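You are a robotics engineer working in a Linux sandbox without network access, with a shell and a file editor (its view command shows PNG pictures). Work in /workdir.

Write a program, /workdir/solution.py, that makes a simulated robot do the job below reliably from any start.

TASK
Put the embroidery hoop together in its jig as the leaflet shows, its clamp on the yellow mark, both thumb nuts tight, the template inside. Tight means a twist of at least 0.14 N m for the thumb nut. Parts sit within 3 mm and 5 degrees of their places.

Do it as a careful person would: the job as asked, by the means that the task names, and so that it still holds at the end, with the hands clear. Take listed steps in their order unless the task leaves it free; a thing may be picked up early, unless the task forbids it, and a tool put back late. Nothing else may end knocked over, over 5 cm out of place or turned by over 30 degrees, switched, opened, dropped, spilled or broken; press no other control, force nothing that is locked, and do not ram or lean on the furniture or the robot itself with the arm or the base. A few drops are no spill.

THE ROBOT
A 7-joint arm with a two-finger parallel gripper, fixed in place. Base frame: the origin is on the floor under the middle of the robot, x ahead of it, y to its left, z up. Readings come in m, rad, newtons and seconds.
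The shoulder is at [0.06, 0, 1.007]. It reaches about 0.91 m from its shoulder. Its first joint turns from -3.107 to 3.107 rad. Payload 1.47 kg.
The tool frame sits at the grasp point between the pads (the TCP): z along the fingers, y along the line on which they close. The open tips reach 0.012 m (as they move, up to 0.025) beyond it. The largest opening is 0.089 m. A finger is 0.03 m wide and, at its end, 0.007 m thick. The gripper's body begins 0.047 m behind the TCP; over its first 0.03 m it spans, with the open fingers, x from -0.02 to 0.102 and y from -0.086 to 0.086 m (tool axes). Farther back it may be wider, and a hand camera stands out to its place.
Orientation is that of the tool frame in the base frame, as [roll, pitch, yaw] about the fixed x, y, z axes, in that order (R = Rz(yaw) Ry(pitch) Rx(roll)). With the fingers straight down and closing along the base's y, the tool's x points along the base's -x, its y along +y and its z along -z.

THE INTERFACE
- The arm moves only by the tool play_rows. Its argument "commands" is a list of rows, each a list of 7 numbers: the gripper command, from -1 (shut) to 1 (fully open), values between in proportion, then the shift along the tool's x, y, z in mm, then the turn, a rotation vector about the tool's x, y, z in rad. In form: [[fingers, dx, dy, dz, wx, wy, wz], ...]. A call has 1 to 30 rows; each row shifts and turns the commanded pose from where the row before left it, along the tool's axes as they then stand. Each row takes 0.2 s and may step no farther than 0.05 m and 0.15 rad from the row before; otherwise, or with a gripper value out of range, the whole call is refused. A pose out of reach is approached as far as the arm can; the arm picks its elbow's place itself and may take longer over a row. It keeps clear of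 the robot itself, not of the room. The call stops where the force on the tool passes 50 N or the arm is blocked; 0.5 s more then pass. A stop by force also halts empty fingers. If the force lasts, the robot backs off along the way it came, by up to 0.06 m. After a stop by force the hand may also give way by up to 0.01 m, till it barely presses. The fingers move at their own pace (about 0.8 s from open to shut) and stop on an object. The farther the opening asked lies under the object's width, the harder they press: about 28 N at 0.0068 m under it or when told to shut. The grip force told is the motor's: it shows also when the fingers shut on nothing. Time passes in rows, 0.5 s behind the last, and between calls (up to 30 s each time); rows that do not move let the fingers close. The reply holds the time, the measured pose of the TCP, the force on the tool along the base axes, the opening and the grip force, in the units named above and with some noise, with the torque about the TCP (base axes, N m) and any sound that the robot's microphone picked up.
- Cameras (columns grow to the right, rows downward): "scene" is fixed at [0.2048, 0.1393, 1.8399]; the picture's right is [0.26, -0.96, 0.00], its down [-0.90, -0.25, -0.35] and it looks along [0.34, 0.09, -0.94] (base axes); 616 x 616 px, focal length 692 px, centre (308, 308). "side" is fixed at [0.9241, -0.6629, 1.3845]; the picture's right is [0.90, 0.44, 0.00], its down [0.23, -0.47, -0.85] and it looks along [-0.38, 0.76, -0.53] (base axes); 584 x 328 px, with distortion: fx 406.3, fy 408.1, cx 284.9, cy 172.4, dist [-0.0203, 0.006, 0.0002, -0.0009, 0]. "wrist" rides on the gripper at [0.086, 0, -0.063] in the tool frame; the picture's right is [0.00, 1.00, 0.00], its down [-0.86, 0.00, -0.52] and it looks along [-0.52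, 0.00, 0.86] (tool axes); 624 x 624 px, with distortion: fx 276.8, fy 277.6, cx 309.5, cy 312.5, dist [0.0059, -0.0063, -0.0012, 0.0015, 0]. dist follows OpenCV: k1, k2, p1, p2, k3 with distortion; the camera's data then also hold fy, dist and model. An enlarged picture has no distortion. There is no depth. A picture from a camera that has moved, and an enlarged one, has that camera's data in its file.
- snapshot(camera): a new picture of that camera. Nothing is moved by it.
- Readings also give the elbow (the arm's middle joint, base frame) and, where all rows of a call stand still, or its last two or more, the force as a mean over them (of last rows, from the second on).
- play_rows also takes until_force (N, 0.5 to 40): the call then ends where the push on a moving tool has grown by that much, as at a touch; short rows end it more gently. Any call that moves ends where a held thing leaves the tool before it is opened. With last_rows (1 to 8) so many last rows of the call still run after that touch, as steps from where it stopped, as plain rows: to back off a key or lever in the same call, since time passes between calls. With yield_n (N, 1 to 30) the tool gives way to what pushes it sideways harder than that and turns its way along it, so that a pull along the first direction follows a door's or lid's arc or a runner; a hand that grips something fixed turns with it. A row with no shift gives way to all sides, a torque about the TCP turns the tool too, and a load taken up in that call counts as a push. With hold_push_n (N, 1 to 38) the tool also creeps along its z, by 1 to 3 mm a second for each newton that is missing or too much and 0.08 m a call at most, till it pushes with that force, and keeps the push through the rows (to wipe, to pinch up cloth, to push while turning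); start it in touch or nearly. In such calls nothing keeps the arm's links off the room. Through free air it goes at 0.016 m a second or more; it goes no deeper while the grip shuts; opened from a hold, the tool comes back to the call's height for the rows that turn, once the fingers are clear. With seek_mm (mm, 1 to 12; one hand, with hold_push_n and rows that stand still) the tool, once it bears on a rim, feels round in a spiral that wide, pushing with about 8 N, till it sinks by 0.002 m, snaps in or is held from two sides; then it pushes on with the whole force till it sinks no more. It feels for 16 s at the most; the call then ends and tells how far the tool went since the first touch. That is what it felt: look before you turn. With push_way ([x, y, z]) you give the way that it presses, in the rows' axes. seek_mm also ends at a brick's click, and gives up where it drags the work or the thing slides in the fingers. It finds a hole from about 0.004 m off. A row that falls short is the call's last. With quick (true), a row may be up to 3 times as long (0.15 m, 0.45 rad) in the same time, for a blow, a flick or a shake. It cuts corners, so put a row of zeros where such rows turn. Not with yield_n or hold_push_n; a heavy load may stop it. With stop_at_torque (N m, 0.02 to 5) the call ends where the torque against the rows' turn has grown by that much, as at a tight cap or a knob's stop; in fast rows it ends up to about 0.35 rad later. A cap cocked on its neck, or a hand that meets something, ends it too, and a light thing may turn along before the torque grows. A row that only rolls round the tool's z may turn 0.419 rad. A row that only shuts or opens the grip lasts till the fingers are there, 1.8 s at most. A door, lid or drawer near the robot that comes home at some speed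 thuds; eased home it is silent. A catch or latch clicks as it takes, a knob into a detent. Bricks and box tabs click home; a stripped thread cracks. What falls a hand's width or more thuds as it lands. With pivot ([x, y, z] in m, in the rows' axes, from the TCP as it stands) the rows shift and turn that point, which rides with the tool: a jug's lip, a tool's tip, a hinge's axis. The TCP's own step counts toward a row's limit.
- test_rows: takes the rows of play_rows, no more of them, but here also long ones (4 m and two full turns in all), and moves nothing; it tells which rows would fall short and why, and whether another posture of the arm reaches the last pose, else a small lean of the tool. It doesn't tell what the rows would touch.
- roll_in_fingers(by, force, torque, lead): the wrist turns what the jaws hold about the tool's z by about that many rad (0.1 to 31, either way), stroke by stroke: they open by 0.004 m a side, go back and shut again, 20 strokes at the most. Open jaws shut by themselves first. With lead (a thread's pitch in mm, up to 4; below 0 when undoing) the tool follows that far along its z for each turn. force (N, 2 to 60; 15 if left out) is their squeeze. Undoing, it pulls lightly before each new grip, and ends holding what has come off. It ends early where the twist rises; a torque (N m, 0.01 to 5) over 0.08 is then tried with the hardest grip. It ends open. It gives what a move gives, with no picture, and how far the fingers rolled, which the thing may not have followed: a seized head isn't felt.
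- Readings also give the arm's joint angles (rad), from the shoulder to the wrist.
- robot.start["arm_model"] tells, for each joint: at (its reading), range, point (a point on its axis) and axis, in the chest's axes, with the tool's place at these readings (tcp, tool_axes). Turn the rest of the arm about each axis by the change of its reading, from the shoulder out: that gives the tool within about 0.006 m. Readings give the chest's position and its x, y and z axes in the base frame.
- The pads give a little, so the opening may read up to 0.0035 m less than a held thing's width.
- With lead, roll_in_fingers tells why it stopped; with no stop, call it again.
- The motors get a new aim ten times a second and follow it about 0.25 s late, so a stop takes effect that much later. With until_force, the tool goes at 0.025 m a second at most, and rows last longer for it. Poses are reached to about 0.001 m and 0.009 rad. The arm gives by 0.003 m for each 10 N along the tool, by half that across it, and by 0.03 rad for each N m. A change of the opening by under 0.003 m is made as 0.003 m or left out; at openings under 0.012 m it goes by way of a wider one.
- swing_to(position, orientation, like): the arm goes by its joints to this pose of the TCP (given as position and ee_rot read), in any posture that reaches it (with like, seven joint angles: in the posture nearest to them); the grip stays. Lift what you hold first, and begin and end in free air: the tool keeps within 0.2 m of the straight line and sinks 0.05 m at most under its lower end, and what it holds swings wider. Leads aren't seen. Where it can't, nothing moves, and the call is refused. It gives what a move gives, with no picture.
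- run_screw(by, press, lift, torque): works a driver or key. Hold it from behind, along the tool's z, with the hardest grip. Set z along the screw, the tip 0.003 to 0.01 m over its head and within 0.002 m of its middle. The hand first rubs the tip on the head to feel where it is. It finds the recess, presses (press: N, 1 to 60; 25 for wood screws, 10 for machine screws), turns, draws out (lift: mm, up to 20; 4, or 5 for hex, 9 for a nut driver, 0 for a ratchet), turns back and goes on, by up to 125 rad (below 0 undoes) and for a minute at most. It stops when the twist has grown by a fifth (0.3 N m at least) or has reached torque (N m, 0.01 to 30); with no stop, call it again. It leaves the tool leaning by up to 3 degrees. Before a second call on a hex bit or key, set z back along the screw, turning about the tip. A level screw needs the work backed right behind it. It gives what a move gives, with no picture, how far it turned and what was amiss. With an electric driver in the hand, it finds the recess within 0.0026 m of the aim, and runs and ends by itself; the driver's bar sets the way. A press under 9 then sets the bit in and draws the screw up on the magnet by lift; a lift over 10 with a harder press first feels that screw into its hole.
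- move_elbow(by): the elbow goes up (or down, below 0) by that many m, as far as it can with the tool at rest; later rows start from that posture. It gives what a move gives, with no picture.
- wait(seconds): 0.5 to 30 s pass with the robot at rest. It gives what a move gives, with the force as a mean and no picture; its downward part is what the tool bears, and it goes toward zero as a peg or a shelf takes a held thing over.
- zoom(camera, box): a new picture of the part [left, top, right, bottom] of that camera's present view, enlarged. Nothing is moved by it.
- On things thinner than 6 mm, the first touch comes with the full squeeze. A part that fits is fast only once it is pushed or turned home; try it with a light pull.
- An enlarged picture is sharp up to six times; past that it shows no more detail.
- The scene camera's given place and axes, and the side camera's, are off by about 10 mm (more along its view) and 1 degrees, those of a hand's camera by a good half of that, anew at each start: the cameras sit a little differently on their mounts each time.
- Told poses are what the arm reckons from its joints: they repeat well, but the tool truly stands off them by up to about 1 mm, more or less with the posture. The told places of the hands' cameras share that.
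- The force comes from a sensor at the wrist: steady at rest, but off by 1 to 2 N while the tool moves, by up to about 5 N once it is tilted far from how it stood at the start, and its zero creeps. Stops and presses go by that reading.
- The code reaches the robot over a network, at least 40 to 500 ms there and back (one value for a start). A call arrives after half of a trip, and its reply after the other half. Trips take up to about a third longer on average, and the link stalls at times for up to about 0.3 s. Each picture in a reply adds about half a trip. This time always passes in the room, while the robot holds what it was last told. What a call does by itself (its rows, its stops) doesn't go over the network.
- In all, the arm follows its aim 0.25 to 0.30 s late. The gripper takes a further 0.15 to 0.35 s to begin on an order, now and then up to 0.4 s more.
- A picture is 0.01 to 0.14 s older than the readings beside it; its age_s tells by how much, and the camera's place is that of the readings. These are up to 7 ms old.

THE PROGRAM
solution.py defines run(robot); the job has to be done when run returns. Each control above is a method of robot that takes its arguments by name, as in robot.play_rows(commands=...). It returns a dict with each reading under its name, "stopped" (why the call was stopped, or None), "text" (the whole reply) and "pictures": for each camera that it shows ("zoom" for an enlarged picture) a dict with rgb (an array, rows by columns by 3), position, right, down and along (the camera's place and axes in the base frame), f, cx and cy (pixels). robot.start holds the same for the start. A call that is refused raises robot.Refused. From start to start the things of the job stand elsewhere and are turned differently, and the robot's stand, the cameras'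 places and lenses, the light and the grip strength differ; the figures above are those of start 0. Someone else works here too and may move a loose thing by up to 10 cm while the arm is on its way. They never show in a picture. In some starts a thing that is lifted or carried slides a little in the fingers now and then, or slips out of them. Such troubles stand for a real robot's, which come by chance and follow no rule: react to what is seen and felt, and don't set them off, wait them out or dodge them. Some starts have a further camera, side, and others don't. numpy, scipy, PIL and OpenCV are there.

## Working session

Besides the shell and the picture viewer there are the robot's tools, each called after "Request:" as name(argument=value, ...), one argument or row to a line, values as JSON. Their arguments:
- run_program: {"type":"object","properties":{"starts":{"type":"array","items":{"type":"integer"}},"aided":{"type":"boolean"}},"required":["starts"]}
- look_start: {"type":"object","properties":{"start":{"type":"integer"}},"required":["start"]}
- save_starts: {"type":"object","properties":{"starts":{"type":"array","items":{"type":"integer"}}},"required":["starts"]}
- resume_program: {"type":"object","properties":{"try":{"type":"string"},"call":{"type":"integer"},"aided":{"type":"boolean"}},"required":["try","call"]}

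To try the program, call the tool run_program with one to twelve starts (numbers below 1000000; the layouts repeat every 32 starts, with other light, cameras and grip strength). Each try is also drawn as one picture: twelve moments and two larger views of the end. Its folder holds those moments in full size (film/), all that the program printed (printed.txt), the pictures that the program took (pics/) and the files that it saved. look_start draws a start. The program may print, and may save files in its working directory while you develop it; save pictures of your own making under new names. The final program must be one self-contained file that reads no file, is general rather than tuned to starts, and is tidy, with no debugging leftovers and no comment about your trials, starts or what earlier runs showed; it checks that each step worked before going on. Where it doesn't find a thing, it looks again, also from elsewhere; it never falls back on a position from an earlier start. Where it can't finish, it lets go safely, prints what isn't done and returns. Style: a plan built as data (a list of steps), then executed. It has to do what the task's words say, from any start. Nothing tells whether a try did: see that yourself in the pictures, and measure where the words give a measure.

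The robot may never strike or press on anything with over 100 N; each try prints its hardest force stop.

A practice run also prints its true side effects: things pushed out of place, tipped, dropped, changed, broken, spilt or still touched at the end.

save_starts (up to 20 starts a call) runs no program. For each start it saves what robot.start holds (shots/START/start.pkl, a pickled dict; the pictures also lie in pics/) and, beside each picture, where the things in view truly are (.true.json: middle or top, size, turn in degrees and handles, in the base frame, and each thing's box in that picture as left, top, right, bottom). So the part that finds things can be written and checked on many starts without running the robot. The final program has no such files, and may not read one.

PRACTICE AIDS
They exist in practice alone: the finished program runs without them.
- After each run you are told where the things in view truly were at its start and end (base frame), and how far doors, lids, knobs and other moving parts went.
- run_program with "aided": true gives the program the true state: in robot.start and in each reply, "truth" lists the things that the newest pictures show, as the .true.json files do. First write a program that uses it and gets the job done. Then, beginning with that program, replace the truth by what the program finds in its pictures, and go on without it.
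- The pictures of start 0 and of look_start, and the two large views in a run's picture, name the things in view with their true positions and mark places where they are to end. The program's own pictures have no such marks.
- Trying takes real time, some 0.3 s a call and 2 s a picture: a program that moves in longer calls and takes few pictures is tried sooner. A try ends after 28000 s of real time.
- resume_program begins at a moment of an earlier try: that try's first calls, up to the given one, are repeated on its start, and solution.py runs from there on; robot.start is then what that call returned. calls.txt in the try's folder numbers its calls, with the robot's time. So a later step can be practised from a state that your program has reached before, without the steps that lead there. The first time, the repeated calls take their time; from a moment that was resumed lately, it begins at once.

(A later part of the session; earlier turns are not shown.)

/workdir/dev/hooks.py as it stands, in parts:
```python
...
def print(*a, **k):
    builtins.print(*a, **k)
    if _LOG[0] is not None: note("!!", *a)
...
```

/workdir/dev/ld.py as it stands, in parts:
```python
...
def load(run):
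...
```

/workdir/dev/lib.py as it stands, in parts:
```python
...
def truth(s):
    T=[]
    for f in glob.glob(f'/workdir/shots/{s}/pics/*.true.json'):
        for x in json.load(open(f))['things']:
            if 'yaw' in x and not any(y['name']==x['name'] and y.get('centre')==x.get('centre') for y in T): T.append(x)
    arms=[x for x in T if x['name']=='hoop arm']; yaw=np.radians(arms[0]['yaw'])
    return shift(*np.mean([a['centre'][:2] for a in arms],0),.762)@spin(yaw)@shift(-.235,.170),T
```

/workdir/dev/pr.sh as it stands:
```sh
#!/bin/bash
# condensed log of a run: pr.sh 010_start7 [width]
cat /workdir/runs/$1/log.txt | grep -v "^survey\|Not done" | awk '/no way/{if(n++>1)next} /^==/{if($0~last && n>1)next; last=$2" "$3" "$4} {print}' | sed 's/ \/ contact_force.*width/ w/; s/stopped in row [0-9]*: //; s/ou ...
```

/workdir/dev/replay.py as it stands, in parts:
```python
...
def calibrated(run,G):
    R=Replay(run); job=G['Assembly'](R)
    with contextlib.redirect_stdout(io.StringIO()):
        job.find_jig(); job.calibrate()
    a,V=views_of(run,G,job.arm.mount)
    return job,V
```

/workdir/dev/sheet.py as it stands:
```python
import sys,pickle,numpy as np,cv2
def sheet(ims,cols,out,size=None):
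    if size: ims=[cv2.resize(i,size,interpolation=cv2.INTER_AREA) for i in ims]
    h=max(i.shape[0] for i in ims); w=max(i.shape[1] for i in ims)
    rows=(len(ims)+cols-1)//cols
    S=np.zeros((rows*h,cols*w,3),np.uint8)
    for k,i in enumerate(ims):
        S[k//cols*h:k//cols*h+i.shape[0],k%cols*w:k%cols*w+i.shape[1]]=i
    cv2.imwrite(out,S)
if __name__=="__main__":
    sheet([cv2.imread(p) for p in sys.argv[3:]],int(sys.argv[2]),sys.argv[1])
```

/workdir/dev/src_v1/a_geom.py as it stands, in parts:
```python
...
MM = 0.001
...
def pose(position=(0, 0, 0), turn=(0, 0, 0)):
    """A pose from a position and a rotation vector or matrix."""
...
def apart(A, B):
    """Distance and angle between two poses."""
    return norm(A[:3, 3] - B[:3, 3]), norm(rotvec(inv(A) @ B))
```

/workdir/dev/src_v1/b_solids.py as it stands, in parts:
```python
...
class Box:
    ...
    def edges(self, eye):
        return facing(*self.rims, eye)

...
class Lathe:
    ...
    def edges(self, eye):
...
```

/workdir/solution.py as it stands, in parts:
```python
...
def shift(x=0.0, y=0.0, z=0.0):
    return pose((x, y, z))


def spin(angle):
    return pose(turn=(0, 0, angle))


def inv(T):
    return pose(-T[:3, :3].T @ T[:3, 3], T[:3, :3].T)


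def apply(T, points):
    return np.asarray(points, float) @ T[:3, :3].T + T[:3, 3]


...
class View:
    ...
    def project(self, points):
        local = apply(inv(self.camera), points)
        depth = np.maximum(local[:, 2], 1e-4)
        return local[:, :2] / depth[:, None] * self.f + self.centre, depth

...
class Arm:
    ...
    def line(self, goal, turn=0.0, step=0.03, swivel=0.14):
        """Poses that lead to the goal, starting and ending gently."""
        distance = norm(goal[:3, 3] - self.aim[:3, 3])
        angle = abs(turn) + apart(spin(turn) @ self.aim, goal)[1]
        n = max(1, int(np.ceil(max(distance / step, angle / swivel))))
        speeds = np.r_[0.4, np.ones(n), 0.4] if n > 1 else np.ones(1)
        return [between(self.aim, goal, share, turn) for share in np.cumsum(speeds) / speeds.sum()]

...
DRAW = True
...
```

```bash
cd /workdir && bash dev/pr.sh 010_start9 | sed -n '/right NUT/,$p' | grep -v "^grip\|^above\|^choose" | head -70; python dev/sheet.py dev/s1.png 1 runs/010_start0/ov_005.jpg runs/010_start13/ov_083.jpg
```

```text
== the right NUT, tight 256.4
measure NUT 0.83 [79.7 -281.5 -21.4 | 8.9 1.3 0.0] [0.7, 0.83] ov25
measure NUT 0.97 [80.2 -278.4 -19.5 | 17.4 0.8 0.1] [0.69, 0.97] ov26
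measure NUT 0.92 [80.1 -278.5 -19.4 | 17.4 0.8 0.1] [0.92, 0.92] ov27
shut NUT 0.0221 20.8 [-0.2, 0.6, 0.3] [0.1 0.1 -0.2 | 0.2 0.2 0.3]
!! Trouble: the NUT has to be laid down and taken afresh
measure NUT 0.96 [39.7 -184.4 -16.5 | 0.1 0 90.1] [0.96, 0.97] ov29
check ARM 0.83 [1.6 -0.7 0.2 | 0.2 0.3 0.9] ov30
check ARM 0.9 [-0.9 0.4 -0.1 | 0 0.1 -0.1] ov31
check INN 0.88 [-1.3 0.3 -0.3 | 0.1 0 0.3] ov32
check OUT 0.84 [-0.5 0.1 -0.1 | 0.1 0.2 -0.0] ov33
== the right NUT, tight 321.3
measure NUT 0.94 [39.6 -184.6 -16.6 | 0.1 0 90.1] [0.94, 0.98] ov34
measure NUT 0.89 [39.7 -184.9 -16.6 | 0.1 0 90.1] [0.89, 0.91] ov35
shut NUT 0.0221 21.2 [0.5, 0.6, 0.7] [0.3 -0.4 -0.6 | -0.1 0.3 0.2]
base 0.76 [0 -0.1 0 | 0 0.0 -0.0] ov38
lowered [-0.1 0 6.4 | -0.2 -0.2 -0.2] True [0.1, 0.7, -0.2] [-0.1, 0.02, 0.0]
lowered [0.1 -0.6 4.3 | -0.2 -0.2 -0.2] True [-0.4, 0.5, 0.5] [-0.09, -0.02, 0.0]
   <261 roll_in_fingers> time: 374.8 w: 0.0336 / fingers rolled: 3.002 / strokes: 3
base 0.9 [-0.8 0 0.0 | 0 0.0 0.1] ov39
nut 0.93 [-0.1 -0.2 4.6 | 0.8 0.1 0.0] rolled inf False 1.457 ov40
   <270 roll_in_fingers> time: 426.8 w: 0.0339 / fingers rolled: 13.003 / strokes: 5
base 0.86 [-2.5 -0.1 0 | 0 0.0 -0.7] ov41
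nut 0.94 [0 0.1 3.3 | 0 -0.1 0.0] rolled 13.003 False 2.159 ov42
   <277 roll_in_fingers> time: 478.8 w: 0.0336 / fingers rolled: 13.003 / strokes: 5
base 0.88 [-1.2 -0.6 0 | 0 0.0 -0.7] ov43
nut 0.88 [0 0.1 1.6 | 0 0 0.0] rolled 13.003 False 2.149 ov44
   <284 roll_in_fingers> time: 528.0 w: 0.0336 / fingers rolled: 9.425 / strokes: 5 / stopped: TIGHT
base 0.59 [-1.6 0.2 0 | 0 0.0 0.6] ov45
nut 0.52 [0 -0.5 1.1 | 2.2 -0.2 -0.0] rolled 9.425 True 1.138 ov46
   <294 roll_in_fingers> time: 553.4 w: 0.0325 / fingers rolled: 0.489 / strokes: 2 / stopped: TIGHT
base 0.88 [-0.8 -0.2 0 | 0 0.0 -0.7] ov47
nut 0.79 [0.0 0 0.5 | 0.2 0.2 0.0] rolled 0.489 True -0.59 ov48
   <305 roll_in_fingers> time: 574.7 w: 0.0328 / fingers rolled: 0.017 / strokes: 2 / stopped: TIGHT
base 0.92 [-0.9 -0.6 0 | 0 0 -0.3] ov49
nut 0.89 [0.0 0 0.6 | 0 -0.1 0.0] rolled 0.017 True -1.133 ov50
check NUT 0.92 [-1.8 -0.9 0 | -0.1 -0.5 0.0] ov51
== the left NUT, tight 582.1
measure NUT 0.91 [343.4 -159.7 -16.0 | 0 0 0.0] [0.91, 0.92] ov52
measure NUT 0.97 [343.3 -159.9 -16.1 | 0 0 0.0] [0.97, 0.94] ov53
shut NUT 0.0213 20.7 [-0.2, 0.7, 0.2] [0.5 -0.2 0.3 | -0.1 -0.1 0.2]
base 0.86 [-1.1 -1.0 0.1 | 0 0 -0.2] ov56
lowered [0.0 0.3 4.2 | 0.2 0.2 -0.2] True [0.5, 1.2, 0.2] [-0.1, 0.05, 0.01]
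lowered [0.0 0.6 4.2 | 0.3 0.2 -0.2] True [0.4, 0.8, 0.5] [-0.09, 0.05, -0.01]
   <351 roll_in_fingers> time: 644.1 w: 0.0333 / fingers rolled: 3.002 / strokes: 3
base 0.92 [0 -0.5 -0.1 | 0 0 -0.6] ov57
nut 0.91 [0.0 -0.1 4.8 | 0 -0.2 0.0] rolled inf False 1.688 ov58
   <362 roll_in_fingers> time: 698.9 w: 0.0336 / fingers rolled: 13.003 / strokes: 5
base 0.91 [-1.6 -0.7 0 | 0 0.0 -0.6] ov59
nut 0.95 [0.0 -0.1 3.3 | 0 -0.2 -0.0] rolled 13.003 False 2.164 ov60
   <370 roll_in_fingers> time: 752.4 w: 0.0339 / fingers rolled: 13.003 / strokes: 5
base 0.94 [-1.0 -1.2 0 | 0 0 -0.4] ov61
nut 0.89 [0.0 0 1.6 | -0.1 -0.1 0.0] rolled 13.003 False 2.155 ov62
   <377 roll_in_fingers> time: 802.5 w: 0.0336 / fingers rolled: 9.198 / strokes: 5 / stopped: TIGHT
base 0.98 [-1.6 -0.6 0 | 0 0 -0.9] ov63
nut 0.84 [0.0 0.1 0.6 | -0.3 -0.1 0.0] rolled 9.198 True 1.028 ov64
   <388 roll_in_fingers> time: 828.4 w: 0.0336 / fingers rolled: 0.367 / strokes: 2 / stopped: TIGHT
base 0.85 [-1.4 -0.6 0 | 0 0 -0.8] ov65
nut 0.91 [0 0 0.6 | 0.1 -0.1 -0.0] rolled 0.367 True -0.695 ov66
   <397 roll_in_fingers> time: 849.3 w: 0.0336 / fingers rolled: 0.349 / strokes: 2 / stopped: TIGHT
base 0.84 [-1.8 -0.8 0 | 0 0 -0.8] ov67
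nut 0.89 [0 0 0.6 | 0.1 0 0.0] rolled 0.349 True -0.71 ov68
   <408 roll_in_fingers> time: 876.6 w: 0.0339 / fingers rolled: 2.007 / strokes: 3
base 0.8 [-1.5 -0.5 0 | 0 0.0 -0.2] ov69
nut 0.85 [0.2 -0.3 0.3 | 0.9 0.3 -0.0] rolled 2.007 False 0.813 ov70
   <419 roll_in_fingers> time: 901.1 w: 0.0336 / fingers rolled: 0.367 / strokes: 2 / stopped: TIGHT
base 0.85 [-2.3 -0.6 0 | 0 0 -0.8] ov71
nut 0.93 [0 0 0.5 | 0.1 0 0.0] rolled 0.367 True -0.688 ov72
   <425 roll_in_fingers> time: 919.2 w: 0.0336 / fingers rolled: 0.367 / strokes: 2 / stopped: TIGHT
base 0.85 [-2.4 -0.6 0 | 0 0 -0.7] ov73
```

View /workdir/dev/s1.png

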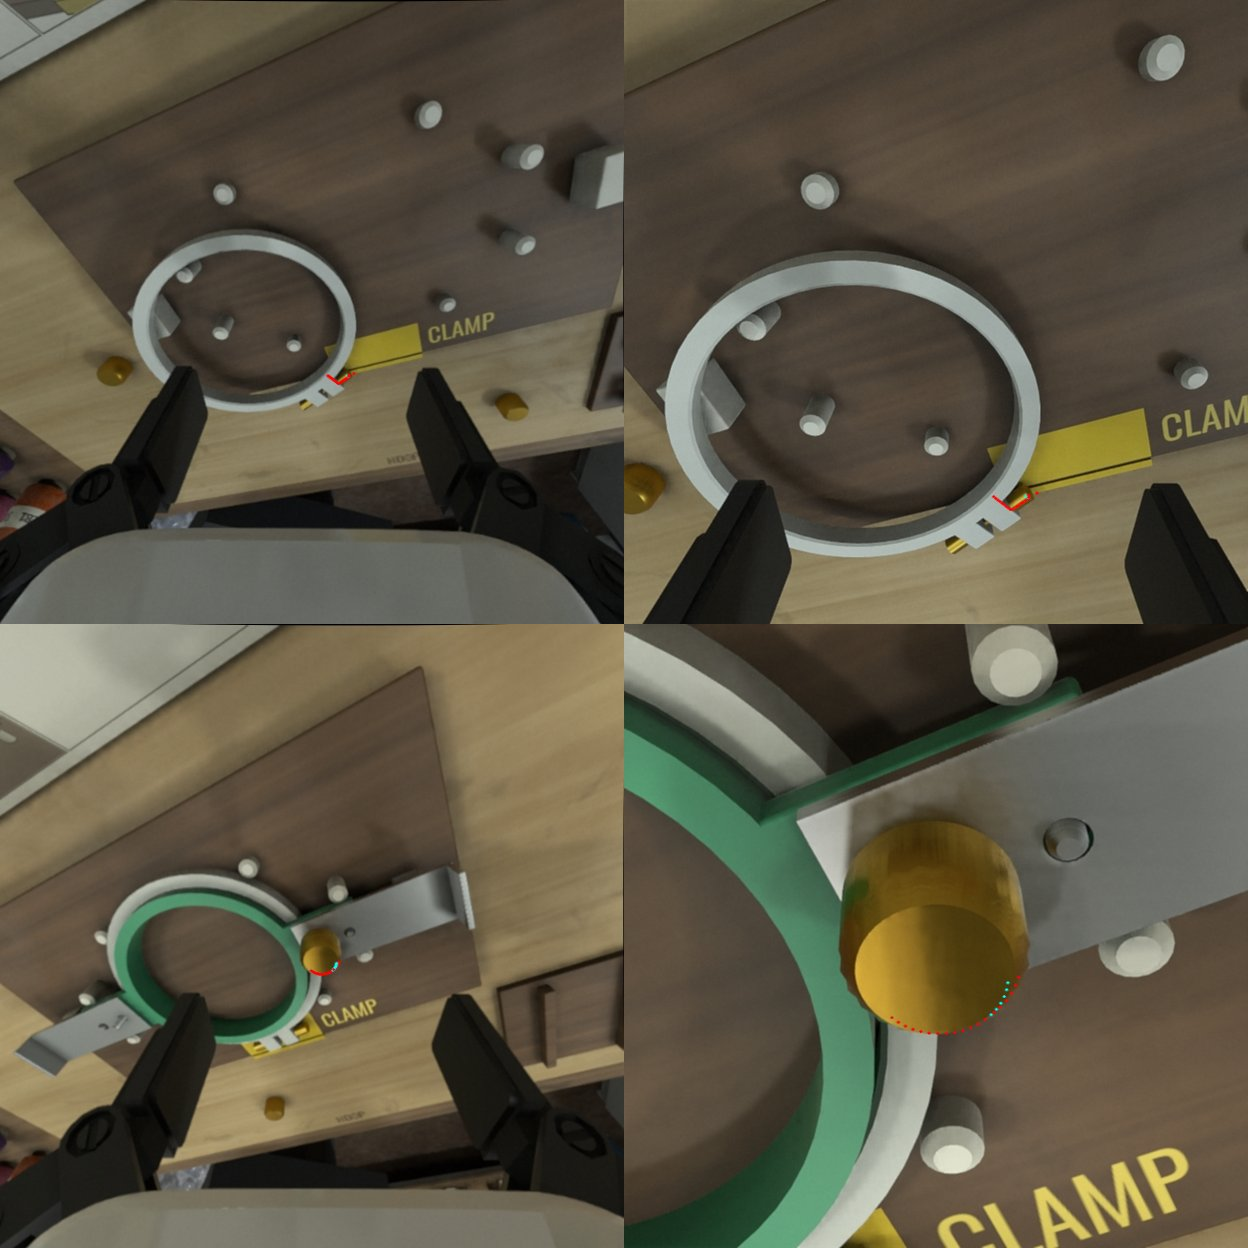

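```bash
cd /workdir
python dev/sheet.py dev/s1.png 1 runs/010_start13/ov_013.jpg runs/010_start13/ov_011.jpg; python - <<'E'
import pickle,numpy as np
L=pickle.load(open('/workdir/runs/010_start13/log.pkl','rb'))
for i,(n,k,r) in enumerate(L):
    if 'time' in r and 400<r['time']<421:
        c=np.array(k.get('commands',[[0]*7]))
        print(i,n,r['time'],len(c),c[:,1:4].sum(0).round(1),k.get('until_force'),r['position'],r['contact_force'],r['width'],(r['stopped'] or '')[:50])
E
```

```text
225 play_rows 402.6 14 [ 0.  0. 35.] 5 [0.7077, 0.0004, 0.7973] [-0.1, -0.7, -0.2] 0.042 
226 wait 404.1 1 [0 0 0] None [0.7077, 0.0004, 0.7976] [-0.1, -0.7, -0.2] 0.042 
229 play_rows 406.8 1 [ 0.  -0.2 -0. ] None [0.7077, 0.0004, 0.7975] [-0.1, -0.7, -0.2] 0.042 
230 play_rows 408.5 4 [-3.9 33.4 12. ] None [0.6839, -0.0202, 0.7892] [0.3, 1.3, 5.8] 0.0424 
231 play_rows 409.8 1 [-1.2 11.4  6.5] None [0.6796, -0.0262, 0.7888] [2.9, 2.6, 11.8] 0.0432 
232 play_rows 410.9 1 [-1.9  6.3  6. ] None [0.6773, -0.0294, 0.7887] [2.8, 3.2, 19.0] 0.0436 
233 play_rows 412.1 1 [-2.4  3.6  5.8] None [0.6766, -0.0301, 0.7882] [3.5, 4.7, 24.6] 0.0444 
234 play_rows 413.2 1 [-2.3  2.9  5.5] None [0.6763, -0.0306, 0.788] [6.0, 4.0, 29.8] 0.0448 
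235 play_rows 415.4 1 [0. 0. 0.] None [0.675, -0.0332, 0.7894] [2.2, 2.4, 33.7] 0.0 
236 play_rows 416.7 2 [0. 0. 0.] None [0.6748, -0.0334, 0.7894] [1.8, 2.2, 33.9] 0.0 
237 play_rows 419.5 1 [0. 0. 0.] None [0.6747, -0.0346, 0.7909] [-0.4, -1.3, 1.9] 0.008 
```

View /workdir/dev/s1.png

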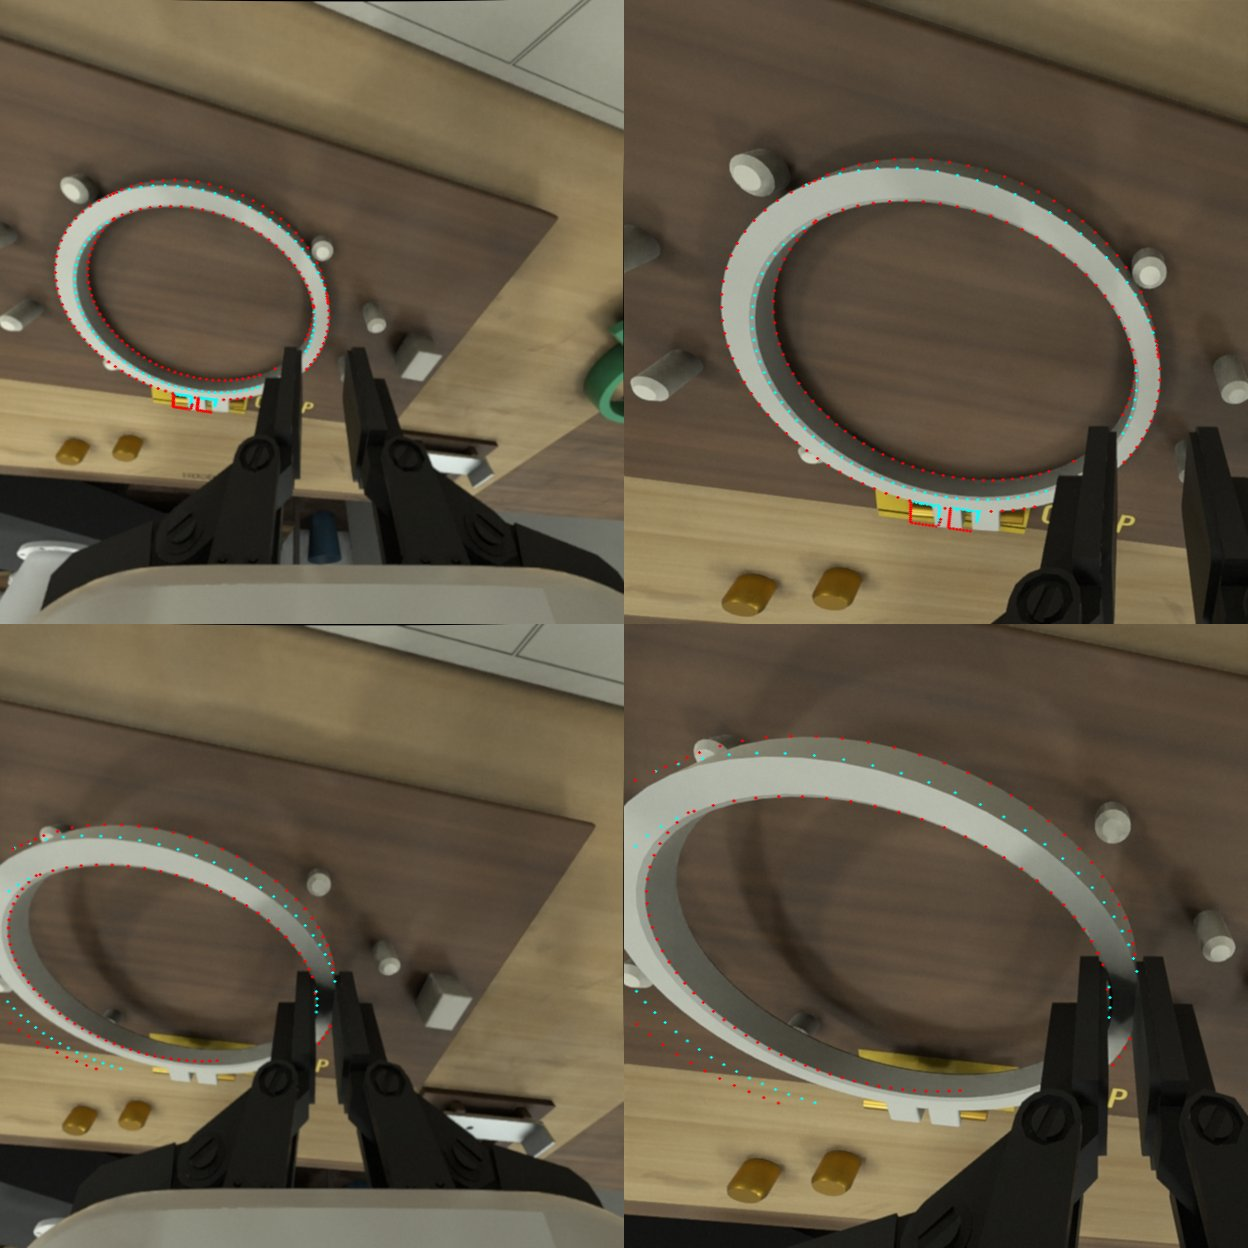

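```bash
cd /workdir && cat > dev/drift.py <<'E'
import sys,pickle,numpy as np
exec(open('/workdir/src/a_geom.py').read())
def rp(r): return pose(r["position"], Rotation.from_euler("xyz", r["ee_rot"]).as_matrix())
L=pickle.load(open(f'/workdir/runs/{sys.argv[1]}/log.pkl','rb'))
prev=rp(L[0][2])
for i,(n,k,r) in enumerate(L):
    if 'position' not in r: continue
    if n=='play_rows':
        T=prev
        for c in k['commands']: T=T@pose(np.array(c[1:4])*MM,c[4:])
        d,a=apart(T,rp(r))
        if (d>.004 or a>.03) and 'force on the tool changed' not in (r['stopped'] or ''):
            print(i,r['time'],len(k['commands']),'%.1fmm %.3f'%(d*1e3,a),r['contact_force'],r['joint angles'],(r['stopped'] or ''), '|', [l for l in r['text'].split('\n') if not l.startswith(('time','position','ee_rot','joint','elbow','chest','contact','moment','width','grasp','mean'))])
    prev=rp(r)
E
for r in 010_start13 010_start9 010_start7; do python dev/drift.py $r | cut -c1-330; echo; done
```

```text
49 103.7 15 173.0mm 1.253 [-0.1, 0.3, 0.2] [0.506, 0.625, 0.382, 1.602, -0.267, 0.969, 1.262] stopped in row 5: the held thing left the tool; the commanded pose is now the measured one | ['stopped in row 5: the held thing left the tool; the commanded pose is now the measured one']
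89 174.2 6 4.7mm 0.010 [-0.6, 0.7, 5.8] [0.208, 1.103, 0.414, 0.88, -0.473, 1.304, -0.478]  | []
91 178.1 5 4.5mm 0.001 [0.2, -0.2, -0.2] [0.222, 1.101, 0.412, 0.836, -0.464, 1.349, -0.485]  | []
124 232.0 14 162.0mm 0.157 [0.0, -0.6, 0.0] [0.391, 0.656, -0.204, 1.665, -0.639, 0.438, 1.244] stopped in row 8: the held thing left the tool; the commanded pose is now the measured one | ['stopped in row 8: the held thing left the tool; the commanded pose is now the measured one']
209 376.9 5 56.1mm 0.263 [-0.1, -0.3, -0.3] [-0.065, 1.485, 0.188, -0.065, -0.005, 1.916, 0.756]  | ['out of reach, approached as far as the arm can: row 2 (row 2: joint 4 at its end (1 is at the shoulder); short by 0.016 m and 0.07 rad)']
214 384.1 5 14.1mm 0.218 [0.2, -0.5, -0.3] [-0.143, 1.243, 0.22, 0.407, 0.028, 1.756, 0.742]  | ['out of reach, approached as far as the arm can: row 3 (row 3: the arm is stretched; short by 0.005 m and 0.07 rad)']
230 408.5 4 4.5mm 0.013 [0.3, 1.3, 5.8] [-0.063, 0.651, 0.07, 1.696, -0.265, 0.679, 0.981]  | []
231 409.8 1 7.6mm 0.013 [2.9, 2.6, 11.8] [-0.066, 0.632, 0.061, 1.737, -0.276, 0.642, 0.983]  | []
232 410.9 1 6.8mm 0.008 [2.8, 3.2, 19.0] [-0.066, 0.627, 0.056, 1.747, -0.284, 0.639, 0.981]  | []
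233 412.1 1 6.4mm 0.022 [3.5, 4.7, 24.6] [-0.072, 0.62, 0.058, 1.763, -0.283, 0.616, 0.977]  | []
234 413.2 1 6.2mm 0.012 [6.0, 4.0, 29.8] [-0.072, 0.623, 0.058, 1.758, -0.281, 0.625, 0.977]  | []
238 421.4 5 20.9mm 0.023 [4.1, -0.8, 12.5] [-0.049, 0.607, 0.037, 1.765, -0.286, 0.67, 0.99]  | []
239 423.2 4 11.2mm 0.019 [-0.1, 0.0, 0.0] [-0.049, 0.553, 0.042, 1.759, -0.269, 0.747, 0.97]  | []

549 1090.0 5 12.5mm 0.000 [-0.3, 0.5, -0.5] [0.443, 0.927, -0.014, 0.307, 0.014, 1.908, 0.833]  | ['out of reach, approached as far as the arm can: row 3 (row 3: the arm is stretched; short by 0.005 m and 0.0 rad)']
```

```bash
cd /workdir && cat > dev/calls.py <<'E'
import sys,pickle,numpy as np
np.set_printoptions(suppress=True,precision=3,linewidth=200)
L=pickle.load(open(f'/workdir/runs/{sys.argv[1]}/log.pkl','rb'))
for i in range(int(sys.argv[2]),int(sys.argv[3])):
    n,k,r=L[i]
    if 'time' not in r: print(i,n); continue
    c=np.array(k.get('commands',[[0]*7]))
    print(i,n[:4],r['time'],len(c),c[:,1:4].sum(0).round(1),c[:,4:].sum(0).round(2),k.get('until_force',''),np.array(r['position']),np.array(r['ee_rot']).round(2),r['contact_force'],r['width'],(r['stopped'] or '')[:40])
E
python dev/calls.py 010_start13 196 216
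```

```text
196 play 355.9 1 [41.2  0.2  8.9] [0. 0. 0.]  [0.707 0.021 0.837] [-3.14  0.   -0.78] [-0.1, -0.5, -0.1] 0.042 
197 play 357.8 1 [0. 0. 0.] [0. 0. 0.]  [0.707 0.021 0.837] [-3.14  0.   -0.78] [0.0, -0.6, -0.2] 0.042 
198 wait 359.2 1 [0 0 0] [0 0 0]  [0.707 0.021 0.837] [-3.14  0.   -0.78] [-0.1, -0.5, -0.1] 0.042 
199 snapshot
200 zoom
201 play 363.9 5 [20.7  2.1 -3. ] [-0.  -0.3 -0. ]  [0.72  0.004 0.839] [-3.14  0.3  -0.78] [0.1, -0.2, -0.1] 0.042 
202 play 365.1 1 [0. 0. 0.] [0. 0. 0.]  [0.719 0.004 0.838] [-3.14  0.3  -0.78] [0.0, -0.2, -0.1] 0.042 
203 wait 366.5 1 [0 0 0] [0 0 0]  [0.72  0.004 0.838] [-3.14  0.3  -0.78] [0.1, -0.2, 0.0] 0.042 
204 snapshot
205 zoom
206 play 372.0 1 [0. 0. 0.] [0. 0. 0.]  [0.719 0.004 0.838] [-3.14  0.3  -0.78] [0.1, -0.1, 0.0] 0.0508 
207 play 374.2 5 [ -0.   0. -20.] [0. 0. 0.]  [ 0.722 -0.     0.857] [-3.14  0.3  -0.78] [0.2, -0.1, -0.2] 0.0508 
208 play 375.5 1 [-4.6  4.8  1.4] [0. 0. 0.]  [ 0.717 -0.     0.858] [-3.14  0.3  -0.78] [0.1, -0.4, -0.1] 0.0508 
209 play 376.9 5 [-16.4  56.7  23. ] [ 0.   0.3 -0. ]  [ 0.711 -0.004  0.855] [-3.14  0.26 -0.79] [-0.1, -0.3, -0.3] 0.0508 
210 play 378.5 1 [0. 0. 0.] [0. 0. 0.]  [ 0.711 -0.004  0.855] [-3.14  0.26 -0.79] [0.1, 0.0, -0.1] 0.042 
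211 wait 379.9 1 [0 0 0] [0 0 0]  [ 0.711 -0.004  0.855] [-3.14  0.26 -0.79] [0.1, 0.0, 0.0] 0.042 
212 snapshot
213 zoom
214 play 384.1 5 [17.2 -1.4 -2.5] [ 0.  -0.3  0. ]  [ 0.713 -0.006  0.854] [-3.14  0.35 -0.78] [0.2, -0.5, -0.3] 0.042 
215 play 385.2 1 [0. 0. 0.] [0. 0. 0.]  [ 0.713 -0.006  0.854] [-3.14  0.35 -0.78] [-0.2, -0.3, -0.1] 0.042 
```

```bash
cd /workdir
cp solution.py dev/sol_010.py; cat > dev/c1.py <<'E'
exec(open('/workdir/dev/sol_010.py').read()); DRAW=False
import sys; sys.path.insert(0,'/workdir/dev')
from replay import *; from sheet import sheet
ims=[]
for run,T in (('010_start0',shift(-.2471,-.2078,-.016)@spin(np.radians(87.3))),('010_start13',shift(-.2951,-.0685,-.016)@spin(np.radians(-95.6)))):
    job,V=calibrated(run,globals()); T=job.jig@T
    pickle.dump((job.jig,job.arm.mount),open(f'/workdir/runs/{run}/cal.pkl','wb'))
    ks=[i for i in V if V[i].f>290][:2]
    for i in ks:
        v=V[i]
        for z in (10.8,):
            xs=np.arange(-45,45,.15); ys=np.arange(-55,-100,-.15)
            g=np.stack(np.meshgrid(xs,ys,[z]),-1)[:,:,0]*MM
            px=v.project(apply(T,g.reshape(-1,3)))[0].reshape(*g.shape[:2],2).astype(np.float32)
            im=cv2.remap(v.rgb,px[...,0],px[...,1],cv2.INTER_CUBIC)[...,::-1].copy()
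            for x in range(-40,41,10): cv2.line(im,(int((x+45)/.15),0),(int((x+45)/.15),8),(0,0,255))
            for y in range(-60,-100,-10): cv2.line(im,(0,int((-55-y)/.15)),(8,int((-55-y)/.15)),(0,0,255))
            cv2.putText(im,str((apply(inv(T),v.eye)*1000).round()),(10,290),0,.5,(0,0,255))
            ims.append(im)
sheet(ims,2,'/workdir/dev/s1.png')
E
python dev/c1.py
```

```text
(no output)
```

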